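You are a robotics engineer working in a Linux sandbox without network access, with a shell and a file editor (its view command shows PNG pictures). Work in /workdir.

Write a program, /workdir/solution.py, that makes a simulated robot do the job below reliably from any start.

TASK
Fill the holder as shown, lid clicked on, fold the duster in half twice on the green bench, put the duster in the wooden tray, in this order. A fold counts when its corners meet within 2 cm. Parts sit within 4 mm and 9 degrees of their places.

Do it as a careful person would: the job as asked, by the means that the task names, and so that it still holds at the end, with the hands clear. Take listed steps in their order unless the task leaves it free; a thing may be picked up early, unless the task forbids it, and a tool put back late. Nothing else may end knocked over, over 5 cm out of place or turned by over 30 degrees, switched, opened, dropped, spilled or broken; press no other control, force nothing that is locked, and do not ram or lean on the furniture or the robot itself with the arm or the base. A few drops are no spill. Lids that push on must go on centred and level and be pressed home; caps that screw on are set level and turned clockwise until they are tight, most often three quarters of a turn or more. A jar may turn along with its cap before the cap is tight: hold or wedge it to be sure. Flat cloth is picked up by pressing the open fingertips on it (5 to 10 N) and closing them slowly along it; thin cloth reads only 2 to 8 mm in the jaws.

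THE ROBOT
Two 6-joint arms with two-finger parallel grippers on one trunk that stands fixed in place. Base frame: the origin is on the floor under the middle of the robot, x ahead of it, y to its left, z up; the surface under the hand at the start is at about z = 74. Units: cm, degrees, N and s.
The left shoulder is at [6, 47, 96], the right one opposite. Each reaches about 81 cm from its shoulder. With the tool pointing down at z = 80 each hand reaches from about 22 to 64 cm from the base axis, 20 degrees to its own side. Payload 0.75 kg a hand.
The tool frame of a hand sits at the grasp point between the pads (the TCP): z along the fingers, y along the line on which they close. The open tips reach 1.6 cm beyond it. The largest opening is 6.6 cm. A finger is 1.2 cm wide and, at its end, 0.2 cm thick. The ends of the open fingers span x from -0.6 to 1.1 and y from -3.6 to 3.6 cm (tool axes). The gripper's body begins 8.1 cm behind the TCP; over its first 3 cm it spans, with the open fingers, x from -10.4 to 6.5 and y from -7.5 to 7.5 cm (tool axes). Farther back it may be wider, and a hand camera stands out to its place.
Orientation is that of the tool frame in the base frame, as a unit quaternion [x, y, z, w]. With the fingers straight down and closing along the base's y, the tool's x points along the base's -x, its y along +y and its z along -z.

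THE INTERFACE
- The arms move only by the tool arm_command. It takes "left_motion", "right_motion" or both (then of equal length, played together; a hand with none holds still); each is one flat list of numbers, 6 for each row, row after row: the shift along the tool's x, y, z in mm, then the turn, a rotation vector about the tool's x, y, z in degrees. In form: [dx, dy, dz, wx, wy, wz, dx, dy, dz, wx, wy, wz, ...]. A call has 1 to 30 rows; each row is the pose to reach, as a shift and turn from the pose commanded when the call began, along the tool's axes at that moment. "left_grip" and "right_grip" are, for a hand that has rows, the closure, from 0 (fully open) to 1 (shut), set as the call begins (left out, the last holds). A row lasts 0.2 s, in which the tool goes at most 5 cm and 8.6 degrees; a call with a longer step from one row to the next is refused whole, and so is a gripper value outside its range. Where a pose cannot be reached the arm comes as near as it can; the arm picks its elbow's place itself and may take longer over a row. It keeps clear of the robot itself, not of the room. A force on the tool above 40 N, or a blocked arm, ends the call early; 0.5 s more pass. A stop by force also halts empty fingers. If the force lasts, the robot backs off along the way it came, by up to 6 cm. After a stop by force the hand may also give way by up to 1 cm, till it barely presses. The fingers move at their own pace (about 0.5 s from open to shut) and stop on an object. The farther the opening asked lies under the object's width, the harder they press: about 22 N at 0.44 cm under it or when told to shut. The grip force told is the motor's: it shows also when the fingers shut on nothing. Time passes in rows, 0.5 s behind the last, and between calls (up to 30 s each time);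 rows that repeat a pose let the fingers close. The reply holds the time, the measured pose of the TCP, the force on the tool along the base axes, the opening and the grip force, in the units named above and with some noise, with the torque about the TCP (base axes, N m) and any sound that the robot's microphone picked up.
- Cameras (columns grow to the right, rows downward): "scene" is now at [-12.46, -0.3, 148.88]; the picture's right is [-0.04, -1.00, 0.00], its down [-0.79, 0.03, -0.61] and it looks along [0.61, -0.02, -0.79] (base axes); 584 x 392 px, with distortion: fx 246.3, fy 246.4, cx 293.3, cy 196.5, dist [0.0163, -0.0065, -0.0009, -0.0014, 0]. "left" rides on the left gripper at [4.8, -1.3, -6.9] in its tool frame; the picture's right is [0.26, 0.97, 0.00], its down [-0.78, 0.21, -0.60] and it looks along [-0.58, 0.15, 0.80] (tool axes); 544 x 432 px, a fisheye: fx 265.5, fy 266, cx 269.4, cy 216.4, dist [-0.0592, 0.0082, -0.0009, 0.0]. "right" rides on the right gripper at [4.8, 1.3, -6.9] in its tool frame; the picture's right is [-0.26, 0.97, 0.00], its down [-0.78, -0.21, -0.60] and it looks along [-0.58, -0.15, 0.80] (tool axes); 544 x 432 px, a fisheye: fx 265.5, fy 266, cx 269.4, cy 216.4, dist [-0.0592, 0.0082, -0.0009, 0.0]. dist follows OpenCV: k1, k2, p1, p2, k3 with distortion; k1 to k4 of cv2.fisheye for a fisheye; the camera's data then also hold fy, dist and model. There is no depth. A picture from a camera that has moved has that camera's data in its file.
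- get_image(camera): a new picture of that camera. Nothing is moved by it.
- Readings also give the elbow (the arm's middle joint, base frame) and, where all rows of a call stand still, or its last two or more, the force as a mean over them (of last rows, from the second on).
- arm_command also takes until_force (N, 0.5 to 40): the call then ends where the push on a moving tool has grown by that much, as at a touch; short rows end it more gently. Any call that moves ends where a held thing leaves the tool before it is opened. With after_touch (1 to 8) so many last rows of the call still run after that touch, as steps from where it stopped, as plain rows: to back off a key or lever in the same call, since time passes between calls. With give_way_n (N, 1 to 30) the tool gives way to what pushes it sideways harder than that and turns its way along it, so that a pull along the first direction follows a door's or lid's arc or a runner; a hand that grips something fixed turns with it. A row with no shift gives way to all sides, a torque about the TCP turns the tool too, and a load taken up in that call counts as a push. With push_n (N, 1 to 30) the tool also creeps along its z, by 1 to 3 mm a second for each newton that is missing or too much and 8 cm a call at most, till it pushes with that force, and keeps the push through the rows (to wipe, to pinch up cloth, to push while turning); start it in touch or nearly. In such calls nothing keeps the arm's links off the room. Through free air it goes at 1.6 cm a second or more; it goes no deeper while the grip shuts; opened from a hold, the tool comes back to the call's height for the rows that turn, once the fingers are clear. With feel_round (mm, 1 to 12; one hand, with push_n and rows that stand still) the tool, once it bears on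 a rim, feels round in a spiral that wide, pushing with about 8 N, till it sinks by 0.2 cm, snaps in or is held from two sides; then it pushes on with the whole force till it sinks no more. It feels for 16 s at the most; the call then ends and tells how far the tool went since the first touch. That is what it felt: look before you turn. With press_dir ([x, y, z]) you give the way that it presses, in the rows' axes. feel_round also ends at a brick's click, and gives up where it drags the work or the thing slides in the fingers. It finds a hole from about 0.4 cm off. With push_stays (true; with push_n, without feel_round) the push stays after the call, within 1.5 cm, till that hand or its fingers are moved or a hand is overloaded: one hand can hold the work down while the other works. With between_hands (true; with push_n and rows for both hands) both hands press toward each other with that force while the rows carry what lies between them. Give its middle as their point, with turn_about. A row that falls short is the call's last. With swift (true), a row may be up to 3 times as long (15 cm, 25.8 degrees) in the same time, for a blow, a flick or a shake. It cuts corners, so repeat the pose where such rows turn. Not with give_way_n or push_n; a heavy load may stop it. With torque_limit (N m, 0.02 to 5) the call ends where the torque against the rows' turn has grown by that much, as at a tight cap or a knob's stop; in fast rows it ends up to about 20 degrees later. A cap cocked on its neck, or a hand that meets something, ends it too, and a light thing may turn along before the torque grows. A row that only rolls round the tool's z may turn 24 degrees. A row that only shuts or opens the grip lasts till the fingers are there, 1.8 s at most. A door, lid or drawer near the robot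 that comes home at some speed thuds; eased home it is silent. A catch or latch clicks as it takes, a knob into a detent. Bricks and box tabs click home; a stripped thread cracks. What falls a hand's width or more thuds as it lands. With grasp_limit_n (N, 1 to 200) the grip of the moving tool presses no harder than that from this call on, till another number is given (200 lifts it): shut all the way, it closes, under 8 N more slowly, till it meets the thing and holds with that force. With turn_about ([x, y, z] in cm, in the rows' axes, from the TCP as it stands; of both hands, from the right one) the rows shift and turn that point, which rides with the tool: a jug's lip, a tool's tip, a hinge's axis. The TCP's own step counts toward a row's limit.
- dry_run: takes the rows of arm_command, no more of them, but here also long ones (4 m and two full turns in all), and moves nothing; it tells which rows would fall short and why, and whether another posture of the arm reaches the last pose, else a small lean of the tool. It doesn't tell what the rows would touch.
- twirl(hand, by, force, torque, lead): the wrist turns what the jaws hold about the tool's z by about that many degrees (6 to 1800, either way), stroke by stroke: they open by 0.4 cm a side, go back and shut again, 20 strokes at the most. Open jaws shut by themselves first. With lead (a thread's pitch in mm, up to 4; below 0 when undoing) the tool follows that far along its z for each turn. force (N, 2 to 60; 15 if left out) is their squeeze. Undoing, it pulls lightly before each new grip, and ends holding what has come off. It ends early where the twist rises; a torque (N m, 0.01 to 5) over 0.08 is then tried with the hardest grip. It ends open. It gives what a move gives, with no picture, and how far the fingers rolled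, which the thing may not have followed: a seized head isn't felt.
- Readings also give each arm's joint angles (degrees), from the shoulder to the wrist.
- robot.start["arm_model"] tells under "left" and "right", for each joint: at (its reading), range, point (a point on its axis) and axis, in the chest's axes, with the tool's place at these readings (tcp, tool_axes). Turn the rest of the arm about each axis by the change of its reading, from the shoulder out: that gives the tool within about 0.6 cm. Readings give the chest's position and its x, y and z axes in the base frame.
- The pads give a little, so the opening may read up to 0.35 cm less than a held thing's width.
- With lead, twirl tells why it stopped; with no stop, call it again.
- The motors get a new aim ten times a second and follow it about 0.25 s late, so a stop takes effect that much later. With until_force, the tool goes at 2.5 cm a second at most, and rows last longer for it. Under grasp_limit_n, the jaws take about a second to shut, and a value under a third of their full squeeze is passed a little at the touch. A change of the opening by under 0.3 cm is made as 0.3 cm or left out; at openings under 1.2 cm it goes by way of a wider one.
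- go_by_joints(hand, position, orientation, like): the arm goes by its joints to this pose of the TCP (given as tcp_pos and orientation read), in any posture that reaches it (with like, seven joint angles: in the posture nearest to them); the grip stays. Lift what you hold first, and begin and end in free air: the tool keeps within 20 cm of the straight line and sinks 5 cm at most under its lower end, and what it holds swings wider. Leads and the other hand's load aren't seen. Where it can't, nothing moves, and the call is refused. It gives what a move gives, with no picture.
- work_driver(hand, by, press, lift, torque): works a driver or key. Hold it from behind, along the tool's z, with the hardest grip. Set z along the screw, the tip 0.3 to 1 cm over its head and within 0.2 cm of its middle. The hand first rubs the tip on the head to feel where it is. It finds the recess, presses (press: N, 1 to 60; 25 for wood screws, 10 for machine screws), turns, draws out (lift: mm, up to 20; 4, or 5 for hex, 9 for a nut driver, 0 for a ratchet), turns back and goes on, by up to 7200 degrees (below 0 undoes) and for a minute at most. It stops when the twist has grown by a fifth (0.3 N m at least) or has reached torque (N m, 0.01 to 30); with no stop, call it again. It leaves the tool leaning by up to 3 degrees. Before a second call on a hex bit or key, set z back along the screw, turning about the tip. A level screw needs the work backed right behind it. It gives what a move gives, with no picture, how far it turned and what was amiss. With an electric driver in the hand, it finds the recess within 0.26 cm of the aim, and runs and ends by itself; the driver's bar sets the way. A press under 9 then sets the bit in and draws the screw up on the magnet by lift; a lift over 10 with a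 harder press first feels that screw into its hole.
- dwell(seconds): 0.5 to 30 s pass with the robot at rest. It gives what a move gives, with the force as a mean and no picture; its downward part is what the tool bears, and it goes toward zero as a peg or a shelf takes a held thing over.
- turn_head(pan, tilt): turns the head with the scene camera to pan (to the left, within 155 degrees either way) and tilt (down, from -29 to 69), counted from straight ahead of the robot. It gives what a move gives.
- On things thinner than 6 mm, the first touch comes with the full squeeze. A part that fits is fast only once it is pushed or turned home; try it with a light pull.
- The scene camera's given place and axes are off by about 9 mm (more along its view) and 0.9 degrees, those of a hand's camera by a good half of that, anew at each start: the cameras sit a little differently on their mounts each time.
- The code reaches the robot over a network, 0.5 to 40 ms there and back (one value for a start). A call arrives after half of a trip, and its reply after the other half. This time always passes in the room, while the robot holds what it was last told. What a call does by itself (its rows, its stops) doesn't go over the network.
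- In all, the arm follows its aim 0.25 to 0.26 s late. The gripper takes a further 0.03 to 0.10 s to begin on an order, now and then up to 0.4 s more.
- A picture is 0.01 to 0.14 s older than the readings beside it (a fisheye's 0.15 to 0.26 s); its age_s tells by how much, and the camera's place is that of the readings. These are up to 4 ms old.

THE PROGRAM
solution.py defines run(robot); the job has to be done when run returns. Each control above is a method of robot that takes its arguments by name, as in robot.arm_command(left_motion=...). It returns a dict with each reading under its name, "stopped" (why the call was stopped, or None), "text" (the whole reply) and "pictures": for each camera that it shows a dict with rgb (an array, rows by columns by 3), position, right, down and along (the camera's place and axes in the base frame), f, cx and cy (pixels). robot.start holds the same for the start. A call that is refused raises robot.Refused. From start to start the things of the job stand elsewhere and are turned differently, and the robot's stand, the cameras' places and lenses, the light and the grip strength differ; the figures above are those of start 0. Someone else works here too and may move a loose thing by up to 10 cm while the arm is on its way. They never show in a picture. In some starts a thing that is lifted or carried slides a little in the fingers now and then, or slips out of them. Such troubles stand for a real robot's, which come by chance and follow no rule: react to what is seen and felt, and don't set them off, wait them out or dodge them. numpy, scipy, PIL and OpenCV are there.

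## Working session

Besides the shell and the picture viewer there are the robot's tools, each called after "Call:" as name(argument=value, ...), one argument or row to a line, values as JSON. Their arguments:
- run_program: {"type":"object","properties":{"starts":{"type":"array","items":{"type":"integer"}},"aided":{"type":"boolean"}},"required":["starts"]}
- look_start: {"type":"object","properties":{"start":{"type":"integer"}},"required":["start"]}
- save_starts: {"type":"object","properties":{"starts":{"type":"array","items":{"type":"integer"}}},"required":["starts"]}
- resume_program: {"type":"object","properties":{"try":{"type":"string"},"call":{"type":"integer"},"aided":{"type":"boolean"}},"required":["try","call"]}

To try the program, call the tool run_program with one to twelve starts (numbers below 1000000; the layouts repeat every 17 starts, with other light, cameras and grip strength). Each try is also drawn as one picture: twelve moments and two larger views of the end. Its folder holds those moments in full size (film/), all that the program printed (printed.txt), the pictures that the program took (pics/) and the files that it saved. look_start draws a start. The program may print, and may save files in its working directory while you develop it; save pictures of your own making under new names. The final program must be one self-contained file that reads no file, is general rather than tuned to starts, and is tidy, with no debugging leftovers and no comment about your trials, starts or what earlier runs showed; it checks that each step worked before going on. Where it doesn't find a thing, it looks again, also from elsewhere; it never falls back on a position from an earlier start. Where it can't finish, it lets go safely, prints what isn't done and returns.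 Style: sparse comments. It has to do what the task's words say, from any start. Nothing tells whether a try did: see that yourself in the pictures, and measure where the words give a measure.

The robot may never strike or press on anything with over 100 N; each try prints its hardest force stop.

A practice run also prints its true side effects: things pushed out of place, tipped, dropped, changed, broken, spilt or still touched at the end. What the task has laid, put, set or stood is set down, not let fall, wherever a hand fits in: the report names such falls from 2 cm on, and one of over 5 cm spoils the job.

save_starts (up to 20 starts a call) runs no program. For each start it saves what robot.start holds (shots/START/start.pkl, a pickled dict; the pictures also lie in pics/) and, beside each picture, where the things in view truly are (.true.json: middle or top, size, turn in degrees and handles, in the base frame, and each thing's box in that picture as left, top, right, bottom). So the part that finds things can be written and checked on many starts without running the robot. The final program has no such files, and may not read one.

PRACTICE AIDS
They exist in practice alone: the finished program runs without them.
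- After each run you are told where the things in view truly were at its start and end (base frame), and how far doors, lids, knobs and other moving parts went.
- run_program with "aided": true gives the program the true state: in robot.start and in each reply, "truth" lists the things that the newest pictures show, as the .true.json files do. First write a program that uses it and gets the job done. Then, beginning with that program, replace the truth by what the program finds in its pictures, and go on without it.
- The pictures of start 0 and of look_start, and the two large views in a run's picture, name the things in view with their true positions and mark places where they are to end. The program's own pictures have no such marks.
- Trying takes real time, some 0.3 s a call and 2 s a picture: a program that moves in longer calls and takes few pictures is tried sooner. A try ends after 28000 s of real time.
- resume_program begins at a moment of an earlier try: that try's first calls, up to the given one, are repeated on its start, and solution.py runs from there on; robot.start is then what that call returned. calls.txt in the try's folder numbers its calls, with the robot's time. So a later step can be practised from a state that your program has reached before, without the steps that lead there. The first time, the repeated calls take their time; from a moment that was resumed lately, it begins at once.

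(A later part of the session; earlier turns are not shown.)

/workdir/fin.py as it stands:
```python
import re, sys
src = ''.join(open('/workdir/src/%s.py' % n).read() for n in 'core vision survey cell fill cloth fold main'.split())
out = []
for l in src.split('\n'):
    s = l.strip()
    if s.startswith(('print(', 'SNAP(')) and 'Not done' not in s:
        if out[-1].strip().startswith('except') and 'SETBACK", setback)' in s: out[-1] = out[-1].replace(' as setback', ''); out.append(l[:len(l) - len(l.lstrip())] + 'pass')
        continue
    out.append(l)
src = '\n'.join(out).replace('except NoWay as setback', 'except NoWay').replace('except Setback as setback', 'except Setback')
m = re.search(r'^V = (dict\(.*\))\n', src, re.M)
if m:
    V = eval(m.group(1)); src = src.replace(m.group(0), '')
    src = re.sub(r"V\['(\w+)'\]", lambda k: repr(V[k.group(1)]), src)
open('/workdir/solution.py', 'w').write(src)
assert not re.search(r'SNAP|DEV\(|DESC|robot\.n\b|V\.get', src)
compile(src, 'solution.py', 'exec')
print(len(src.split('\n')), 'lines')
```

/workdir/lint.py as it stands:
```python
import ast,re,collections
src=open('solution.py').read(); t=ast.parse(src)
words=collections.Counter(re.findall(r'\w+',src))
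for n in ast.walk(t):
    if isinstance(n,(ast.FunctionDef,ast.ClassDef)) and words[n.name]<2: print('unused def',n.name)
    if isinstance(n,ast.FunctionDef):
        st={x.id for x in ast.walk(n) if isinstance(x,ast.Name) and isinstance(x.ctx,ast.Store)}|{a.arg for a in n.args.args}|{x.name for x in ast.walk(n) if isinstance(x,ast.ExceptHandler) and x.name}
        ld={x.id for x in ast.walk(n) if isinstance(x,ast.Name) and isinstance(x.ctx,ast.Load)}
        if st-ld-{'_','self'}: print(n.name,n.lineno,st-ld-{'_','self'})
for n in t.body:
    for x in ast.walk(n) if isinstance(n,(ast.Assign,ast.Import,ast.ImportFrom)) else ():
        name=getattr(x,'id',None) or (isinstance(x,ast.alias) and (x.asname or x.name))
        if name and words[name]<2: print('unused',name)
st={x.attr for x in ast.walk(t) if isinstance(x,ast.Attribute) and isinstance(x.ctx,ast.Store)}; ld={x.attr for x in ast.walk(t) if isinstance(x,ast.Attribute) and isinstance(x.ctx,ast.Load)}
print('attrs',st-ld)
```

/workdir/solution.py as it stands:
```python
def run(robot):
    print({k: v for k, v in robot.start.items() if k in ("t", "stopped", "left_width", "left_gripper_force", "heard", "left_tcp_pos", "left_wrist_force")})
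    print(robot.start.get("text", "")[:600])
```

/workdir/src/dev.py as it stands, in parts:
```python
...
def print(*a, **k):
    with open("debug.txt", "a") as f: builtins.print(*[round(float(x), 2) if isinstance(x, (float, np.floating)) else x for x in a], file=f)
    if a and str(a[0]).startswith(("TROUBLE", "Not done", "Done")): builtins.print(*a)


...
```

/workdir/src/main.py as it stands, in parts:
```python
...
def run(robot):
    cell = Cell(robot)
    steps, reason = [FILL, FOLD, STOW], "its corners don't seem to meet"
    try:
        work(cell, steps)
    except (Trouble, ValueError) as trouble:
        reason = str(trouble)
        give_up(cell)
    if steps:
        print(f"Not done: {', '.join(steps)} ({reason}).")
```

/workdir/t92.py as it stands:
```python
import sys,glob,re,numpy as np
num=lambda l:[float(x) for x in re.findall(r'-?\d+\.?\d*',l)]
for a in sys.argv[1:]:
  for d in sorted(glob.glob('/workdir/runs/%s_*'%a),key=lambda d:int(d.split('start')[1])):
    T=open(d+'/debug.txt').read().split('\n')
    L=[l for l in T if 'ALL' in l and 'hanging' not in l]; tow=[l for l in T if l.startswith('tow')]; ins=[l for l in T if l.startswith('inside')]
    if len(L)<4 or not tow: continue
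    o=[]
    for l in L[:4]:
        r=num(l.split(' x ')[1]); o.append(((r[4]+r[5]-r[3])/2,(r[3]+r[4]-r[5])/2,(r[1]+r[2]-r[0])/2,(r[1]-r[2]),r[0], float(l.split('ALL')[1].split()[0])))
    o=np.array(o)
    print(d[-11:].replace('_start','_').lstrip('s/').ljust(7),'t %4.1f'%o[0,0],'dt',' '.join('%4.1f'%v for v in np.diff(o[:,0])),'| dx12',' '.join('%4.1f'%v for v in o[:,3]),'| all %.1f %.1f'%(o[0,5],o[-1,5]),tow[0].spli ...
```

```bash
cd /workdir; python t92.py 151 153 160 | cut -c1-200; grep -h "^tow\|^inside" runs/161_*/debug.txt; grep -h "try " runs/162_*/debug.txt | awk '{print $2,$4,$6,$8}' | tr '\n' ';' | cut -c1-2500
```

```text
151_0   t  3.5 dt -0.0 -0.3  0.0 | dx12  2.5  2.6  2.4  2.4 | all 5.0 4.8 8.21 [(81, 18) -6.5  27.87 | 9.78 [0.49 0.47] -1.84 1.12
151_2   t -0.3 dt  0.0  0.1  0.0 | dx12  0.6  0.5  0.8  0.8 | all 1.1 1.2 8.68 [(86, 18) -8.88 37.68 | 9.18 [0.24 0.84] -0.91 0.2
151_3   t  0.5 dt -0.2 -0.4  0.0 | dx12  1.2  1.3  1.5  1.5 | all 1.5 1.6 8.13 [(86, 18) -9.95 27.31 | 10.43 [ 0.7  -1.34] 5.32 0.24
151_4   t  0.2 dt -0.1 -0.6  0.0 | dx12  0.4  0.3  0.0  0.0 | all 0.9 1.4 8.44 [(82, 10) -17.82  30.31 | 8.98 [0.57 0.17] 0.47 0.46
151_8   t  0.6 dt -0.2 -0.3 -0.1 | dx12  0.6  0.8  1.2  1.2 | all 0.9 1.2 8.39 [(83, 10) -19.21  33.92 | 10.3 [ 1.42 -0.36] 6.17 0.23
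151_9   t  0.7 dt  0.2 -0.6  0.0 | dx12  0.5  0.2  0.7  0.6 | all 1.2 1.0 8.34 [(85, 18) -18.89  35.36 | 8.92 [-0.38  0.19] -5.44 0.22
151_12  t  0.2 dt -0.3 -0.6  0.0 | dx12  1.0  1.5  1.6  1.5 | all 1.1 1.6 8.25 [(91, 18) -12.93  36.09 | 9.0 [1.04 0.02] 1.55 0.57
151_13  t  0.8 dt -0.1 -1.0  0.0 | dx12  0.4  0.8  1.4  1.4 | all 1.3 1.7 7.94 [(87, 18) -11.21  25.14 | 10.16 [-0.44 -1.39] 4.46 0.66
151_34  t  0.6 dt  0.1 -0.3  0.0 | dx12  0.5  1.1  1.8  1.8 | all 1.2 1.7 8.18 [(85, 18) -7.71 27.9  | 9.49 [-0.8   0.79] -5.85 0.17
151_36  t -0.1 dt -0.0 -0.3  0.0 | dx12  0.5  0.4  0.1  0.2 | all 1.0 1.3 8.83 [(86, 18) -9.51 37.05 | 10.46 [ 1.   -1.08] 7.48 0.32
151_38  t  0.5 dt -0.0 -0.6  0.0 | dx12  0.0  0.1  0.5  0.4 | all 0.9 0.9 8.23 [(86, 18) -17.82  30.48 | 10.53 [-0.56  1.45] -16.31 0.68
151_42  t  1.2 dt -0.0 -0.4  0.0 | dx12  1.1  1.0  1.5  1.7 | all 1.9 2.1 8.25 [(92, 18) -19.54  33.74 | 9.65 [-0.46 -0.95] 4.6 0.21
153_0   t -0.1 dt  0.1 -0.2  0.1 | dx12  0.9  1.9  2.5  2.4 | all 1.2 2.3 8.35 [(86, 18) -7.44 27.31 | 9.9 [-1.27  0.06] 2.74 0.18
153_2   t -0.2 dt  0.1 -0.5  0.0 | dx12  1.6  1.6  0.8  0.8 | all 1.6 1.2 8.86 [(87, 18) -9.01 36.99 | 10.2 [ 0.47 -0.66] 9.11 0.57
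153_3   t  0.2 dt  0.2 -0.3 -0.0 | dx12  0.5  0.5  0.8  0.7 | all 1.5 0.9 8.13 [(85, 18) -10.2   27.44 | 9.55 [0.14 0.4 ] -8.16 0.24
153_4   t  0.2 dt  0.0 -0.5 -0.0 | dx12  0.4  0.4  1.1  1.0 | all 0.8 1.1 8.43 [(86, 18) -17.88  30.5  | 9.4 [-0.88 -0.3 ] -6.35 0.51
153_8   t  0.8 dt -0.1 -0.8  0.0 | dx12  0.6  0.7  0.7  0.8 | all 1.1 0.9 8.28 [(85, 10) -19.46  34.3  | 9.72 [ 0.7  -1.01] 4.17 0.36
153_9   t -0.3 dt  0.0  0.0  0.0 | dx12  1.5  1.5  1.9  1.9 | all 2.6 2.7 8.76 [(89, 18) -19.2   35.55 | 10.3 [-0.12  0.16] 6.01 0.53
153_12  t  0.2 dt -0.1 -0.1  0.0 | dx12  0.9  1.4  2.4  2.4 | all 1.5 2.4 8.28 [(88, 18) -13.55  36.09 | 10.44 [-0.97  0.12] 7.73 0.16
153_13  t  0.7 dt  0.1 -0.1  0.1 | dx12  0.5  0.9  1.9  1.9 | all 1.2 1.9 8.26 [(87, 18) -11.15  25.39 | 9.92 [-1.15 -0.53] -2.15 0.17
153_14  t  0.2 dt -0.1 -0.4  0.0 | dx12  0.6  0.8  0.5  0.4 | all 0.9 1.2 8.17 [(86, 10) -6.85 28.16 | 9.7 [ 1.24 -0.09] 4.48 0.61
153_37  t  0.2 dt  0.1 -0.0 -0.1 | dx12  0.7  0.6  0.5  0.5 | all 1.2 1.4 8.31 [(86, 10) -10.32  26.55 | 8.66 [ 0.1  -0.11] -0.59 0.3
153_47  t  0.6 dt  0.1 -0.2  0.1 | dx12  0.5  0.5  0.3  0.2 | all 1.0 0.9 8.51 [(85, 18) -11.36  25.4  | 9.43 [0.51 0.06] -5.49 0.53
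160_0   t  0.2 dt -0.2 -0.8 -0.0 | dx12  0.0  0.8  1.8  1.6 | all 0.9 2.3 7.95 [(87, 18) -7.19 27.81 | 10.44 [-1.42  0.6 ] 11.1 0.36
160_2   t -0.4 dt -0.1 -0.3 -0.1 | dx12  0.5  0.9  0.9  0.8 | all 1.1 1.6 8.79 [(86, 18) -9.13 37.18 | 10.8 [1.36 0.19] 9.25 0.32
160_3   t  0.4 dt -0.2 -0.4 -0.1 | dx12  0.7  1.3  1.7  1.6 | all 1.2 1.7 8.44 [(91, 18) -10.58  26.69 | 9.95 [ 0.25 -1.11] 7.1 0.22
160_4   t  0.5 dt -0.0 -1.7  0.0 | dx12  0.3  0.7  1.1  1.0 | all 0.9 1.9 8.47 [(84, 10) -17.88  30.69 | 9.15 [-0.06 -0.13] 3.18 0.32
160_8   t  0.6 dt -0.1 -0.5 -0.0 | dx12  0.3  0.5  0.4  0.3 | all 1.0 1.6 8.25 [(87, 10) -19.27  33.86 | 8.8 [0.5  0.17] 1.32 0.3
160_12  t  0.4 dt -0.1 -0.2 -0.1 | dx12  1.1  1.3  1.0  1.0 | all 1.2 1.4 8.32 [(86, 10) -13.18  36.15 | 9.85 [0.76 1.53] -2.82 0.84
160_13  t  0.4 dt -0.1 -0.4  0.1 | dx12  0.2  0.8  1.2  1.2 | all 0.8 1.3 8.43 [(91, 18) -11.27  25.27 | 9.82 [-0.14 -0.83] 0.93 0.56
160_14  t -0.0 dt -0.1 -0.3  0.1 | dx12  0.3  0.5  0.5  0.5 | all 0.6 1.0 8.25 [(90, 18) -6.47 28.6  | 9.94 [ 0.22 -0.89] 2.43 0.61
160_34  t  0.2 dt -0.1 -0.2  0.1 | dx12  0.4  0.8  1.1  1.0 | all 0.8 1.1 8.09 [(85, 10) -7.59 27.84 | 9.4 [0.3  2.18] -3.68 0.8
160_36  t  0.1 dt -0.3 -0.6 -0.1 | dx12  0.6  1.3  1.8  1.7 | all 0.8 2.0 8.56 [(90, 18) -8.94 37.18 | 10.32 [-0.21 -0.79] 11.82 1.0
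160_42  t  0.2 dt  0.0 -0.7  0.0 | dx12  0.7  0.7  1.5  1.4 | all 1.0 1.6 8.64 [(86, 10) -19.48  33.61 | 10.23 [ 0.03 -0.67] 7.76 1.15
160_47  t  0.5 dt  0.0 -0.6  0.1 | dx12  0.4  0.6  1.2  1.1 | all 1.0 1.3 8.19 [(92, 18) -11.3   24.97 | 8.99 [-0.26 -0.1 ] 3.03 0.26
inside 37.06 [-17.81  30.11] -0.49
tow [37.69 -8.81 74.  ] 8.12 [(84, 10)] 28.0
inside 8.8 [-0.22  0.38] 1.52
inside 47.54 [-6.7  40.21] 4.27
tow [ 39.25 -11.12  74.  ] 8.3 [(86, 18)] 28.0
inside 9.55 [ 0.86 -0.05] 6.13
inside 46.75 [-14.73  32.4 ] -24.65
tow [38.19 -8.75 74.  ] 7.56 [(92, 18)] 28.0
inside 9.76 [ 0.66 -0.55] 8.4
inside 49.37 [-3.58 40.89] -1.7
tow [36.88 -9.56 74.  ] 8.26 [(94, 18)] 28.0
inside 9.85 [ 0.05 -0.29] 5.34
inside 50.49 [-18.85  34.32] -31.42
tow [37.5  -8.38 74.  ] 7.99 [(85, 18)] 28.0
inside 10.08 [ 0.17 -1.88] 9.42
inside 49.59 [-19.01  35.33] -19.25
tow [37.25 -8.75 74.  ] 8.69 [(87, 18)] 28.0
inside 11.95 [-0.28  1.77] -20.95
inside 52.21 [-9.73 43.21] -4.52
tow [37.44 -8.38 74.  ] 8.1 [(86, 18)] 28.0
inside 9.26 [-0.56 -1.68] 7.52
inside 43.67 [-13.28  29.52] -28.24
tow [37.88 -8.44 74.  ] 8.0 [(84, 18)] 28.0
inside 9.99 [-0.05 -1.64] 7.89
0 0.59 -0.06 5.24;1 -0.66 0.43 7.51;2 -0.66 0.2 11.03;3 -0.27 0.11 10.37;0 -0.67 -0.12 5.32;1 -0.37 -0.19 8.46;0 -0.87 -0.01 7.09;1 0.25 -0.45 7.49;0 -0.5 0.08 10.85;1 0.1 -0.02 8.59;0 0.01 -0.03 10.38;0 0.95 -0.02 9.75;1 -0.11 0.29 9.53;0 -0.06 -0.05 8.4;0 0.46 -0.07 5.75;1 -0.59 0.27 8.21;2 -0.5 0.16 12.03;3 0.86 -0.3 6.85;4 -0.25 0.38 7.32;0 -0.16 0.15 7.85;0 -0.56 -0.02 6.35;1 0.77 -0.34 9.41;2 -0.61 -0.02 8.77;3 1.0 -0.68 9.6;4 -0.51 0.48 7.76;5 0.62 -0.18 10.33;6 -0.67 0.15 10.42;7 0.01 -0.1 9.03;0 1.0 0.01 6.68;1 -0.81 0.52 8.19;2 0.89 0.14 7.72;3 -0.99 0.74 6.33;4 0.55 0.16 7.84;5 -0.16 0.33 7.5;0 -0.7 0.06 8.21;1 0.79 -0.5 7.94;2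 -0.2 -0.05 8.89;0 0.73 -0.19 7.2;1 -1.0 0.38 11.8;2 0.52 -0.11 6.72;3 -0.05 0.05 8.53;0 -0.06 -0.31 8.2;0 0.34 0.15 8.44;0 -0.33 0.09 10.58;0 0.53 -0.17 4.37;1 0.17 -0.02 5.55;0 -0.96 0.26 9.3;1 -0.22 -0.4 8.55;0 0.82 0.02 7.04;1 -1.0 0.59 5.97;2 0.87 0.03 6.6;3 -0.79 0.46 5.64;4 -0.17 0.25 9.27;0 -0.13 0.01 10.09;0 0.86 -0.17 9.36;1 -1.0 0.42 10.22;2 0.61 -0.17 6.55;3 -0.28 0.07 5.87;0 0.43 0.03 8.07;0 -0.3 0.04 2.8;1 -0.07 -0.19 5.76;0 0.65 0.04 7.55;1 0.15 0.26 8.18;
```

```bash
cd /workdir; sed -i 's/    except (Trouble, ValueError) as trouble:/    except Exception as trouble:/' src/main.py; python fin.py; python lint.py; cp solution.py final_165.py
```

```text
2184 lines
unused def __matmul__
unused def __call__
contour 686 {'eye'}
attrs set()
```

Call:
run_program(
  starts=[90,91,92,93,94,95],
)

```text
start 90: the program ran to its end; ended at 687 s after 370 calls; force stops 0; side effects: none; picture: runs/165_start90/film.png
truly, at the start (base frame, cm): polish tin middle [44.1, 8.6, 76.1], turned 127.0 degrees; lemon oil bottle middle [52.2, 24.5, 78.7], turned 74.0 degrees; round wax brush middle [38.4, 35.4, 79.6], turned 77.0 degrees; pale filler stick middle [51.1, 16.3, 77.1], turned -40.0 degrees; dark filler stick middle [38.1, 15.2, 77.1], turned -160.0 degrees; red lid middle [41.0, 26.1, 74.6], turned -126.0 degrees; duster middle [49.4, -19.0, 74.0], its own corners [[32.3, -0.7, 74.1], [31.5, -35.0, 74.1], [65.6, -36.5, 74.1], [66.5, -2.2, 74.1]], 100% lying open; green bench top [70.0, -18.0, 74.0], turned -90.0 degrees; wooden tray top [45.8, -51.6, 74.5], turned -97.0 degrees
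truly, at the end (base frame, cm): polish tin middle [60.1, 23.5, 77.1], turned 114.0 degrees; lemon oil bottle middle [60.1, 16.7, 79.7], turned -7.0 degrees; round wax brush middle [60.1, 11.4, 80.6], turned -23.0 degrees; pale filler stick middle [58.0, 6.6, 78.1], turned -92.0 degrees; dark filler stick middle [62.0, 6.7, 78.1], turned 180.0 degrees; red lid middle [60.1, 23.5, 78.8], turned -125.0 degrees; duster middle [43.6, -51.4, 74.9], its own corners [[52.2, -43.7, 74.6], [51.8, -44.5, 74.9], [51.8, -43.2, 74.7], [51.4, -43.1, 74.7]], 26% lying open; green bench top [70.0, -18.0, 74.0], turned -90.0 degrees; wooden tray top [45.8, -51.6, 74.5], turned -97.0 degrees; wooden tray middle [45.8, -51.6, 75.5], turned -97.0 degrees

start 91: the program ran to its end; ended at 606 s after 325 calls; force stops 0; side effects: none; picture: runs/165_start91/film.png
truly, at the start (base frame, cm): polish tin middle [36.8, 20.0, 76.1], turned -139.0 degrees; lemon oil bottle middle [41.1, 50.0, 78.7], turned -65.0 degrees; round wax brush middle [36.8, 40.2, 79.6], turned -2.0 degrees; pale filler stick middle [35.2, 29.8, 77.1], turned 56.0 degrees; dark filler stick middle [26.9, 17.9, 77.1], turned 130.0 degrees; red lid middle [44.6, 35.4, 74.6], turned -28.0 degrees; duster middle [49.3, -4.4, 74.0], its own corners [[32.7, 14.3, 74.1], [31.0, -20.0, 74.1], [65.1, -22.3, 74.1], [66.8, 12.0, 74.1]], 100% lying open; green bench top [65.0, -3.0, 74.0], turned -90.0 degrees; wooden tray top [52.8, -41.4, 74.5], turned -63.0 degrees
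truly, at the end (base frame, cm): polish tin middle [55.1, 38.5, 77.1], turned -88.0 degrees; lemon oil bottle middle [55.0, 31.8, 79.7], turned -15.0 degrees; round wax brush middle [54.9, 26.3, 80.6], turned 47.0 degrees; pale filler stick middle [53.0, 21.6, 78.1], turned 90.0 degrees; dark filler stick middle [57.1, 21.6, 78.1], turned 180.0 degrees; red lid middle [55.1, 38.5, 78.8], turned 33.0 degrees; duster middle [51.5, -41.2, 74.9], its own corners [[55.5, -30.2, 74.6], [55.2, -31.1, 74.9], [55.2, -30.1, 74.8], [55.0, -30.4, 74.7]], 27% lying open; green bench top [65.0, -3.0, 74.0], turned -90.0 degrees; wooden tray top [52.8, -41.4, 74.5], turned -63.0 degrees; wooden tray middle [52.8, -41.4, 75.5], turned -63.0 degrees

start 92: the program ran to its end; ended at 611 s after 339 calls; force stops 0; side effects: none; picture: runs/165_start92/film.png
truly, at the start (base frame, cm): polish tin middle [41.7, 12.3, 76.1], turned 31.0 degrees; lemon oil bottle middle [36.5, 31.3, 78.7], turned -80.0 degrees; round wax brush middle [49.4, 38.6, 79.6], turned 31.0 degrees; pale filler stick middle [48.8, 17.7, 77.1], turned -63.0 degrees; dark filler stick middle [40.7, 42.2, 77.1], turned 78.0 degrees; red lid middle [29.4, 21.4, 74.6], turned -35.0 degrees; duster middle [45.6, -12.7, 74.0], its own corners [[30.1, 7.0, 74.1], [26.4, -27.2, 74.1], [60.3, -31.5, 74.1], [64.0, 2.6, 74.1]], 100% lying open; green bench top [65.0, -13.0, 74.0], turned -90.0 degrees; wooden tray top [41.0, -50.3, 74.5], turned -83.0 degrees
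truly, at the end (base frame, cm): polish tin middle [55.1, 28.5, 77.1], turned 81.0 degrees; lemon oil bottle middle [55.1, 21.8, 79.7], turned -30.0 degrees; round wax brush middle [54.9, 16.4, 80.6], turned 81.0 degrees; pale filler stick middle [53.0, 11.6, 78.1], turned -89.0 degrees; dark filler stick middle [57.2, 11.6, 78.1], turned 0.0 degrees; red lid middle [55.1, 28.5, 78.8], turned 15.0 degrees; duster middle [39.9, -50.9, 74.8], its own corners [[46.4, -41.1, 74.6], [46.0, -42.2, 74.9], [46.0, -40.9, 74.8], [45.6, -40.9, 74.7]], 27% lying open; green bench top [65.0, -13.0, 74.0], turned -90.0 degrees; wooden tray top [41.0, -50.3, 74.5], turned -83.0 degrees; wooden tray middle [41.0, -50.3, 75.5], turned -83.0 degrees

start 93: the program ran to its end; ended at 670 s after 350 calls; force stops 0; side effects: none; picture: runs/165_start93/film.png
truly, at the start (base frame, cm): polish tin middle [40.7, 20.7, 76.1], turned -104.0 degrees; lemon oil bottle middle [41.3, 39.5, 78.7], turned -97.0 degrees; round wax brush middle [49.6, 29.5, 79.6], turned 103.0 degrees; pale filler stick middle [37.8, 32.3, 77.1], turned 117.0 degrees; dark filler stick middle [56.9, 46.0, 77.1], turned -82.0 degrees; red lid middle [29.5, 40.2, 74.6], turned 76.0 degrees; duster middle [47.6, -4.9, 74.0], its own corners [[30.5, 13.4, 74.1], [29.7, -20.9, 74.1], [63.8, -22.4, 74.1], [64.6, 11.9, 74.1]], 100% lying open; green bench top [65.0, -3.0, 74.0], turned -90.0 degrees; wooden tray top [55.9, -43.3, 74.5], turned -63.0 degrees
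truly, at the end (base frame, cm): polish tin middle [54.9, 38.5, 77.1], turned -52.0 degrees; lemon oil bottle middle [55.1, 31.8, 79.7], turned -83.0 degrees; round wax brush middle [55.1, 26.3, 80.6], turned 153.0 degrees; pale filler stick middle [53.0, 21.6, 78.1], turned -180.0 degrees; dark filler stick middle [57.2, 21.6, 78.1], turned 0.0 degrees; red lid middle [54.9, 38.5, 78.8], turned 130.0 degrees; duster middle [55.7, -43.9, 74.9], its own corners [[57.9, -32.1, 74.6], [56.8, -33.2, 74.9], [56.9, -32.7, 74.7], [57.2, -32.6, 74.7]], 27% lying open; green bench top [65.0, -3.0, 74.0], turned -90.0 degrees; wooden tray top [55.9, -43.3, 74.5], turned -63.0 degrees; wooden tray middle [55.9, -43.3, 75.5], turned -63.0 degrees

start 94: the program ran to its end; ended at 700 s after 368 calls; force stops 0; side effects: none; picture: runs/165_start94/film.png
truly, at the start (base frame, cm): polish tin middle [40.1, 29.4, 76.1], turned 36.0 degrees; lemon oil bottle middle [41.5, 17.8, 78.7], turned 180.0 degrees; round wax brush middle [41.0, 39.8, 79.6], turned -85.0 degrees; pale filler stick middle [32.5, 30.5, 77.1], turned -55.0 degrees; dark filler stick middle [47.7, 43.1, 77.1], turned 42.0 degrees; red lid middle [41.7, 47.8, 74.6], turned 80.0 degrees; duster middle [44.3, -3.4, 74.0], its own corners [[25.5, 13.2, 74.1], [28.0, -21.1, 74.1], [62.2, -19.3, 74.1], [59.7, 15.0, 74.1]], 100% lying open; green bench top [65.0, -3.0, 74.0], turned -90.0 degrees
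truly, at the end (base frame, cm): polish tin middle [54.9, 38.5, 77.1], turned 130.0 degrees; lemon oil bottle middle [55.0, 31.8, 79.7], turned -130.0 degrees; round wax brush middle [55.1, 26.4, 80.6], turned -35.0 degrees; pale filler stick middle [53.0, 21.6, 78.1], turned 1.0 degrees; dark filler stick middle [57.0, 21.6, 78.1], turned 90.0 degrees; red lid middle [54.9, 38.5, 78.8], turned -119.0 degrees; duster middle [54.9, -43.7, 74.8], its own corners [[60.2, -33.5, 74.6], [60.0, -33.6, 74.9], [60.0, -33.3, 74.8], [59.5, -33.4, 74.7]], 27% lying open; green bench top [65.0, -3.0, 74.0], turned -90.0 degrees; wooden tray top [55.9, -44.1, 74.5], turned -75.0 degrees; wooden tray middle [55.9, -44.1, 75.5], turned -75.0 degrees

start 95: the program ran to its end; ended at 630 s after 342 calls; force stops 0; side effects: none; picture: runs/165_start95/film.png
truly, at the start (base frame, cm): polish tin middle [39.9, 10.6, 76.1], turned 103.0 degrees; lemon oil bottle middle [42.5, 20.4, 78.7], turned 161.0 degrees; round wax brush middle [31.6, 20.5, 79.6], turned 103.0 degrees; pale filler stick middle [33.5, 12.0, 77.1], turned -106.0 degrees; dark filler stick middle [31.2, 25.6, 77.1], turned -178.0 degrees; red lid middle [32.7, 31.7, 74.6], turned -170.0 degrees; duster middle [47.2, -11.3, 74.0], its own corners [[31.1, 7.9, 74.1], [28.5, -26.4, 74.1], [62.5, -29.7, 74.1], [65.1, 4.6, 74.1]], 100% lying open; green bench top [65.0, -13.0, 74.0], turned -90.0 degrees; wooden tray top [47.5, -51.8, 74.5], turned -89.0 degrees; wooden tray middle [47.5, -51.8, 75.5], turned -89.0 degrees
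truly, at the end (base frame, cm): polish tin middle [55.1, 28.5, 77.1], turned 153.0 degrees; lemon oil bottle middle [55.1, 21.7, 79.7], turned -148.0 degrees; round wax brush middle [55.0, 16.4, 80.6], turned 153.0 degrees; pale filler stick middle [53.0, 11.6, 78.1], turned -178.0 degrees; dark filler stick middle [57.1, 11.6, 78.1], turned -179.0 degrees; red lid middle [55.1, 28.5, 78.8], turned -118.0 degrees; duster middle [47.1, -49.9, 74.9], its own corners [[55.8, -42.0, 74.6], [55.1, -42.6, 74.9], [55.5, -41.9, 74.8], [55.0, -41.9, 74.7]], 27% lying open; green bench top [65.0, -13.0, 74.0], turned -90.0 degrees; wooden tray top [47.5, -51.8, 74.5], turned -89.0 degrees; wooden tray middle [47.5, -51.8, 75.5], turned -89.0 degrees
```

View /workdir/runs/165_start93/film.png

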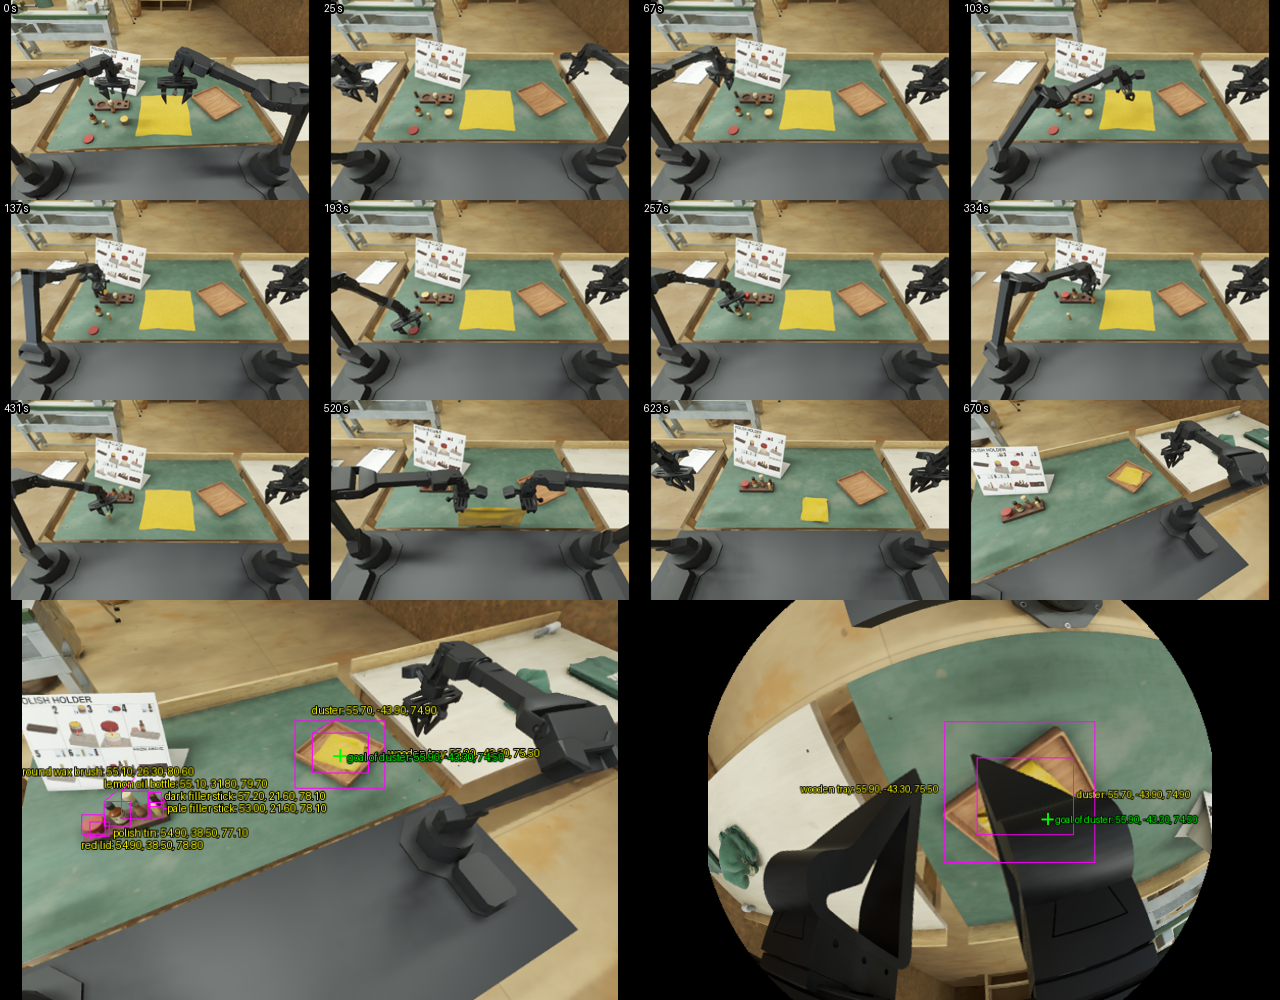

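Call:
run_program(
  starts=[96,97,98,99],
)

```text
start 96: the program ran to its end; ended at 634 s after 342 calls; force stops 0; side effects: none; picture: runs/166_start96/film.png
truly, at the start (base frame, cm): polish tin middle [35.1, 24.8, 76.1], turned 22.0 degrees; lemon oil bottle middle [48.4, 53.8, 78.7], turned 93.0 degrees; round wax brush middle [30.6, 33.6, 79.6], turned 143.0 degrees; pale filler stick middle [44.1, 39.8, 77.1], turned 136.0 degrees; dark filler stick middle [49.9, 26.8, 77.1], turned 64.0 degrees; red lid middle [42.7, 46.4, 74.6], turned 31.0 degrees; duster middle [42.2, 2.1, 74.0], its own corners [[24.9, 20.2, 74.1], [24.5, -14.2, 74.1], [58.6, -15.2, 74.1], [59.1, 19.1, 74.1]], 100% lying open; green bench top [65.0, 2.0, 74.0], turned -90.0 degrees; wooden tray top [51.3, -38.0, 74.5], turned -67.0 degrees; leaflet middle [70.9, 42.9, 87.3], turned -92.0 degrees
truly, at the end (base frame, cm): polish tin middle [55.1, 43.6, 77.1], turned 52.0 degrees; lemon oil bottle middle [55.0, 36.8, 79.7], turned 143.0 degrees; round wax brush middle [55.1, 31.4, 80.6], turned -168.0 degrees; pale filler stick middle [53.0, 26.7, 78.1], turned 180.0 degrees; dark filler stick middle [57.0, 26.7, 78.1], turned 90.0 degrees; red lid middle [55.1, 43.6, 78.8], turned 71.0 degrees; duster middle [50.1, -38.2, 74.8], its own corners [[53.6, -27.4, 74.6], [53.2, -27.3, 74.9], [53.1, -27.0, 74.8], [52.7, -27.3, 74.7]], 27% lying open; green bench top [65.0, 2.0, 74.0], turned -90.0 degrees; wooden tray top [51.3, -38.0, 74.5], turned -67.0 degrees; wooden tray middle [51.3, -38.0, 75.5], turned -67.0 degrees

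start 97: the program ran to its end; ended at 612 s after 322 calls; force stops 0; side effects: none; picture: runs/166_start97/film.png
truly, at the start (base frame, cm): polish tin middle [27.3, 36.7, 76.1], turned -134.0 degrees; lemon oil bottle middle [26.7, 26.8, 78.7], turned 75.0 degrees; round wax brush middle [38.6, 44.2, 79.6], turned 120.0 degrees; pale filler stick middle [32.4, 51.0, 77.1], turned -79.0 degrees; dark filler stick middle [37.2, 35.7, 77.1], turned 15.0 degrees; red lid middle [31.7, 19.6, 74.6], turned 16.0 degrees; duster middle [40.2, -0.9, 74.0], its own corners [[23.2, 17.5, 74.1], [22.2, -16.9, 74.1], [56.4, -18.4, 74.1], [57.2, 15.8, 74.1]], 100% lying open; green bench top [60.0, -3.0, 74.0], turned -90.0 degrees; wooden tray top [51.3, -44.4, 74.5], turned -96.0 degrees; leaflet middle [82.4, 25.8, 87.3], turned -81.0 degrees
truly, at the end (base frame, cm): polish tin middle [50.1, 38.6, 77.1], turned -83.0 degrees; lemon oil bottle middle [50.1, 31.9, 79.7], turned 121.0 degrees; round wax brush middle [50.0, 26.4, 80.6], turned 171.0 degrees; pale filler stick middle [47.9, 21.6, 78.1], turned 0.0 degrees; dark filler stick middle [52.1, 21.6, 78.1], turned 89.0 degrees; red lid middle [50.1, 38.6, 78.8], turned 38.0 degrees; duster middle [50.4, -44.5, 74.8], its own corners [[59.2, -36.3, 74.6], [57.9, -37.2, 74.9], [58.3, -36.1, 74.8], [58.3, -36.2, 74.7]], 28% lying open; green bench top [60.0, -3.0, 74.0], turned -90.0 degrees; wooden tray top [51.3, -44.4, 74.5], turned -96.0 degrees; wooden tray middle [51.3, -44.4, 75.5], turned -96.0 degrees

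start 98: the program ran to its end; ended at 635 s after 338 calls; force stops 0; side effects: none; picture: runs/166_start98/film.png
truly, at the start (base frame, cm): polish tin middle [45.0, 33.1, 76.1], turned -153.0 degrees; lemon oil bottle middle [44.9, 61.2, 78.7], turned 135.0 degrees; round wax brush middle [48.6, 40.9, 79.6], turned -35.0 degrees; pale filler stick middle [49.1, 54.9, 77.1], turned -142.0 degrees; dark filler stick middle [36.3, 27.8, 77.1], turned -67.0 degrees; red lid middle [33.7, 49.2, 74.6], turned 39.0 degrees; duster middle [43.5, 4.9, 74.0], its own corners [[26.9, 23.7, 74.1], [25.1, -10.6, 74.1], [59.2, -13.1, 74.1], [61.0, 21.2, 74.1]], 100% lying open; green bench top [65.0, 7.0, 74.0], turned -90.0 degrees; wooden tray top [48.5, -33.5, 74.5], turned -78.0 degrees; wooden tray middle [48.5, -33.5, 75.5], turned -78.0 degrees
truly, at the end (base frame, cm): polish tin middle [55.1, 48.7, 77.1], turned -99.0 degrees; lemon oil bottle middle [55.0, 41.9, 79.7], turned 145.0 degrees; round wax brush middle [55.0, 36.3, 80.6], turned 14.0 degrees; pale filler stick middle [52.9, 31.6, 78.1], turned -89.0 degrees; dark filler stick middle [57.0, 31.6, 78.1], turned 0.0 degrees; red lid middle [55.1, 48.7, 78.8], turned 87.0 degrees; duster middle [48.0, -33.7, 75.0], its own corners [[53.7, -23.7, 74.6], [53.5, -24.9, 74.9], [53.5, -23.5, 74.7], [53.3, -23.5, 74.6]], 26% lying open; green bench top [65.0, 7.0, 74.0], turned -90.0 degrees; wooden tray top [48.5, -33.5, 74.5], turned -78.0 degrees; wooden tray middle [48.5, -33.5, 75.5], turned -78.0 degrees

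start 99: the program ran to its end; ended at 636 s after 340 calls; force stops 0; side effects: none; picture: runs/166_start99/film.png
truly, at the start (base frame, cm): polish tin middle [42.9, 17.9, 76.1], turned -173.0 degrees; lemon oil bottle middle [39.8, 43.7, 78.7], turned 147.0 degrees; round wax brush middle [44.9, 34.7, 79.6], turned -68.0 degrees; pale filler stick middle [45.1, 24.0, 77.1], turned -115.0 degrees; dark filler stick middle [28.2, 32.2, 77.1], turned -125.0 degrees; red lid middle [37.4, 34.0, 74.6], turned -174.0 degrees; duster middle [47.0, -3.1, 74.0], its own corners [[29.7, 14.9, 74.1], [29.4, -19.5, 74.1], [63.5, -20.3, 74.1], [63.8, 14.0, 74.1]], 100% lying open; green bench top [65.0, -3.0, 74.0], turned -90.0 degrees; wooden tray top [44.2, -36.3, 74.5], turned -78.0 degrees
truly, at the end (base frame, cm): polish tin middle [55.1, 38.6, 77.1], turned -122.0 degrees; lemon oil bottle middle [55.1, 31.9, 79.7], turned -164.0 degrees; round wax brush middle [55.0, 26.3, 80.6], turned -19.0 degrees; pale filler stick middle [53.0, 21.6, 78.1], turned -90.0 degrees; dark filler stick middle [57.0, 21.6, 78.1], turned -90.0 degrees; red lid middle [55.1, 38.6, 78.8], turned -135.0 degrees; duster middle [42.5, -35.8, 74.9], its own corners [[48.0, -25.9, 74.6], [48.8, -26.8, 74.8], [48.0, -25.0, 74.8], [47.2, -25.7, 74.6]], 28% lying open; green bench top [65.0, -3.0, 74.0], turned -90.0 degrees; wooden tray top [44.2, -36.3, 74.5], turned -78.0 degrees; wooden tray middle [44.2, -36.3, 75.5], turned -78.0 degrees
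```

```bash
cd /workdir; cmp solution.py final_165.py && echo same; cat runs/16[56]_start9*/printed.txt | wc -c; grep -n "open(\|pickle\|truth\|print(" solution.py; grep -n "#" solution.py | grep -iv "# ------" | cut -c1-170; cat > m4.py <<'E'
import glob,os,re
for d in sorted(glob.glob('runs/16[56]_start9*')):
    A=[os.path.basename(f)[4] for f in sorted(glob.glob(d+'/pics/*.png'))][3:]
    s=''.join(A); print(d[-2:], ' '.join(f'{m.group(1)}{len(m.group(0))}' for m in re.finditer(r'(.)\1*',s)))
E
python m4.py
```

```text
same
0
2183:        print(f"Not done: {', '.join(steps)} ({reason}).")
306:# Ranges of log(red/green), log(green/blue) and log(green), each counted from the bench's own colour.
326:# The finger on the +y side with the jaws shut: corners of its sections, from the tip to the carriage.
1205:            # A stick's ends look alike; its foot is the one nearer to where it stood.
1228:# The opening that a grip on each part reads, and how high above its foot it can be gripped, best first.
1322:            # A lid on its back is stood on its edge, past the tipping point.
1429:        # The lid is only laid on here; it is pressed home with the fingertips.
1524:                # A lid that lies on the tin but won't click is laid on anew at every other try.
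1580:            # Glare bleaches the yellow, but the duster stays redder than the bench and less red than wood.
1600:        # Near left, near right, far right, far left.
1636:    # The upper layer's edge shows as a thin dark line.
1660:# The outer half goes round the others and is drawn along with the packet, so it is left a little longer.
1721:        # The hem is drawn over the bench's edge, or else swept along the bench, so that all layers lie flat.
1765:            # The strip never lands quite where it is meant to.
1814:            # The hand leans to reach the packet and rights itself on the way.
1848:        # The known length tells how far the camera really is from the bench.
1860:            # The robot keeps off its own body by what its motors read.
1893:            # The torque tells how much more of the load lies on one fingertip than on the other.
2000:            # The fingers shut fully only once they no longer press the cloth on the bench.
2006:        # Opening the fingers on the bench spreads the ridge out again.
2023:            # Trailing fingers bend the layers less, so that the upper ones don't run long.
2027:            # The pauses let the hem stop swinging.
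2135:# Where a hand looks from: x, y and z from the landmark, yaw and lean.
90 s1 r8 l73 s3 l1 r1 s1 l1 r1 s1 l1 r1 s1 l4 r1 s1 r1 s2
91 s1 r8 l69 s1 l1 r1 s1 l1 r1 s1 l1 r1 s1 l4 r1 s1 r1 s2
92 s1 r8 l73 s1 l1 r1 s1 l1 r1 s1 l1 r1 s1 l4 r1 s1 r1 s2
93 s1 r8 l71 s1 l1 r1 s1 l1 r1 s1 l1 r1 s1 l4 r1 s1 r1 s2
94 s1 r8 l79 s1 l1 r1 s1 l1 r1 s1 l1 r1 s1 l4 r1 s1 r1 s2
95 s1 r8 l70 s1 l1 r1 s1 l1 r1 s1 l1 r1 s1 l4 r1 s1 r1 s2
96 s1 r8 l75 s1 l1 r1 s1 l1 r1 s1 l1 r1 s1 l5 r1 s1 r1 s2
97 s1 r8 l65 s1 l1 r1 s1 l1 r1 s1 l1 r1 s1 l4 r1 s1 r1 s2
98 s1 r8 l75 s1 l1 r1 s1 l1 r1 s1 l1 r1 s1 l4 r1 s1 r1 s2
99 s1 r8 l77 s1 l1 r1 s1 l1 r1 s1 l1 r1 s1 l4 r1 s1 r1 s2
```

Call:
run_program(
  starts=[88],
)

```text
start 88: the program ran to its end; ended at 658 s after 360 calls; force stops 0; side effects: none; picture: runs/167_start88/film.png
truly, at the start (base frame, cm): polish tin middle [36.4, 29.0, 76.1], turned -5.0 degrees; lemon oil bottle middle [26.7, 48.6, 78.7], turned 24.0 degrees; round wax brush middle [24.7, 40.5, 79.6], turned -137.0 degrees; pale filler stick middle [30.2, 33.5, 77.1], turned -83.0 degrees; dark filler stick middle [39.6, 57.8, 77.1], turned -53.0 degrees; red lid middle [27.3, 26.4, 74.6], turned 106.0 degrees; duster middle [39.9, 1.3, 74.0], its own corners [[20.8, 17.4, 74.1], [24.1, -16.8, 74.1], [58.1, -14.1, 74.1], [54.8, 20.0, 74.1]], 100% lying open; green bench top [60.0, 2.0, 74.0], turned -90.0 degrees; wooden tray top [47.4, -35.8, 74.5], turned -75.0 degrees; wooden tray middle [47.4, -35.8, 75.5], turned -75.0 degrees; leaflet middle [80.9, 36.9, 87.3], turned -83.0 degrees
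truly, at the end (base frame, cm): polish tin middle [50.1, 43.7, 77.1], turned 55.0 degrees; lemon oil bottle middle [49.9, 36.9, 79.7], turned 74.0 degrees; round wax brush middle [49.9, 31.5, 80.6], turned -86.0 degrees; pale filler stick middle [47.9, 26.6, 78.1], turned -1.0 degrees; dark filler stick middle [52.2, 26.7, 78.1], turned -1.0 degrees; red lid middle [50.1, 43.7, 78.8], turned 153.0 degrees; duster middle [45.8, -36.7, 75.0], its own corners [[51.0, -26.9, 74.6], [50.9, -27.4, 74.9], [50.5, -26.1, 74.7], [50.2, -26.1, 74.7]], 26% lying open; green bench top [60.0, 2.0, 74.0], turned -90.0 degrees; wooden tray top [47.4, -35.8, 74.5], turned -75.0 degrees; wooden tray middle [47.4, -35.8, 75.5], turned -75.0 degrees
```

```bash
cd /workdir; cmp solution.py final_165.py && echo same; cat runs/167_start88/printed.txt; sed -n 46,80p runs/167_start88/calls.txt | awk '{printf "%s:%s ", $1, ($4=="arm_command")? sprintf("%.1f",$2-p) : "pic"; p=$2}'; echo; cat > m5.py <<'E'
import glob,cv2,numpy as np
A=sorted(glob.glob('runs/167_start88/pics/*_left.png'))[8:24]
ims=[cv2.resize(cv2.imread(f),(272,216)) for f in A]
cv2.imwrite('pics/a.png',np.vstack([np.hstack(ims[i:i+4]) for i in range(0,16,4)]))
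E
python m5.py
```

```text
same
46:119.5 47:pic 48:1.7 49:1.3 50:1.7 51:pic 52:6.9 53:pic 54:1.5 55:pic 56:1.6 57:pic 58:1.6 59:pic 60:1.5 61:pic 62:2.7 63:18.5 64:pic 65:1.2 66:1.7 67:pic 68:1.7 69:4.0 70:pic 71:6.1 72:1.4 73:1.3 74:1.3 75:1.4 76:pic 77:2.8 78:1.3 79:pic 80:1.2 
```

View /workdir/pics/a.png

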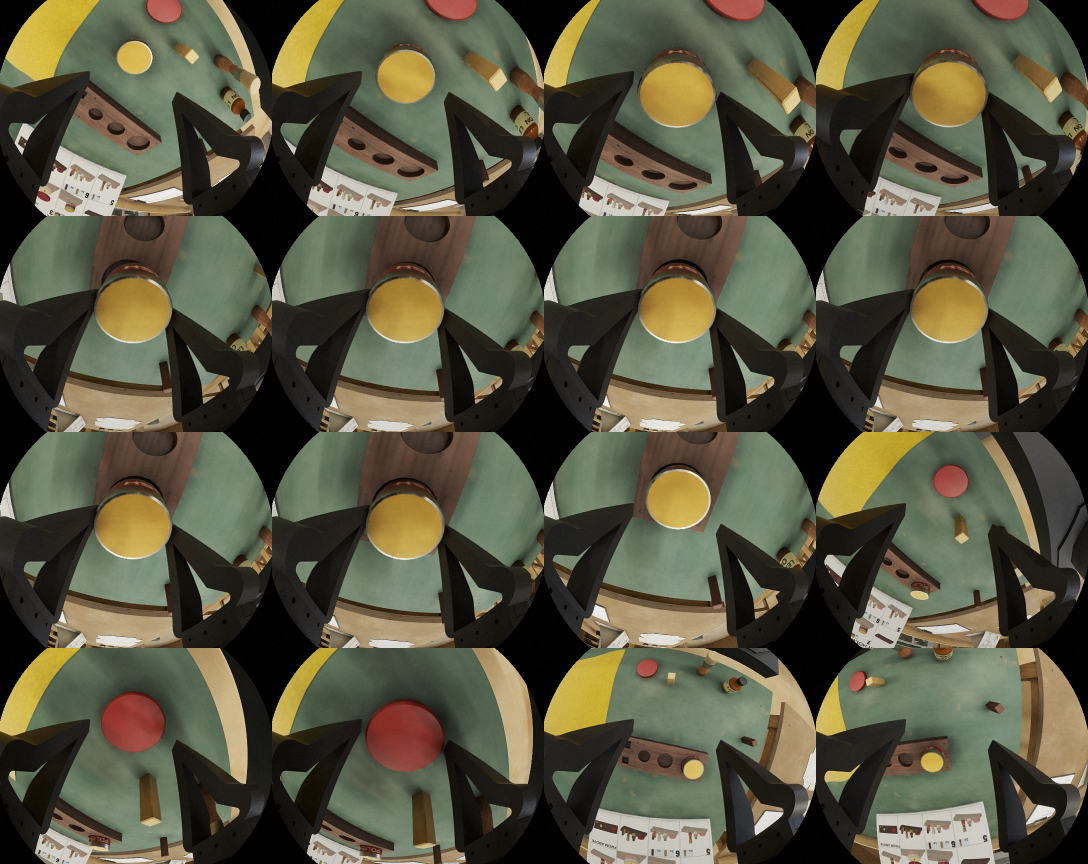

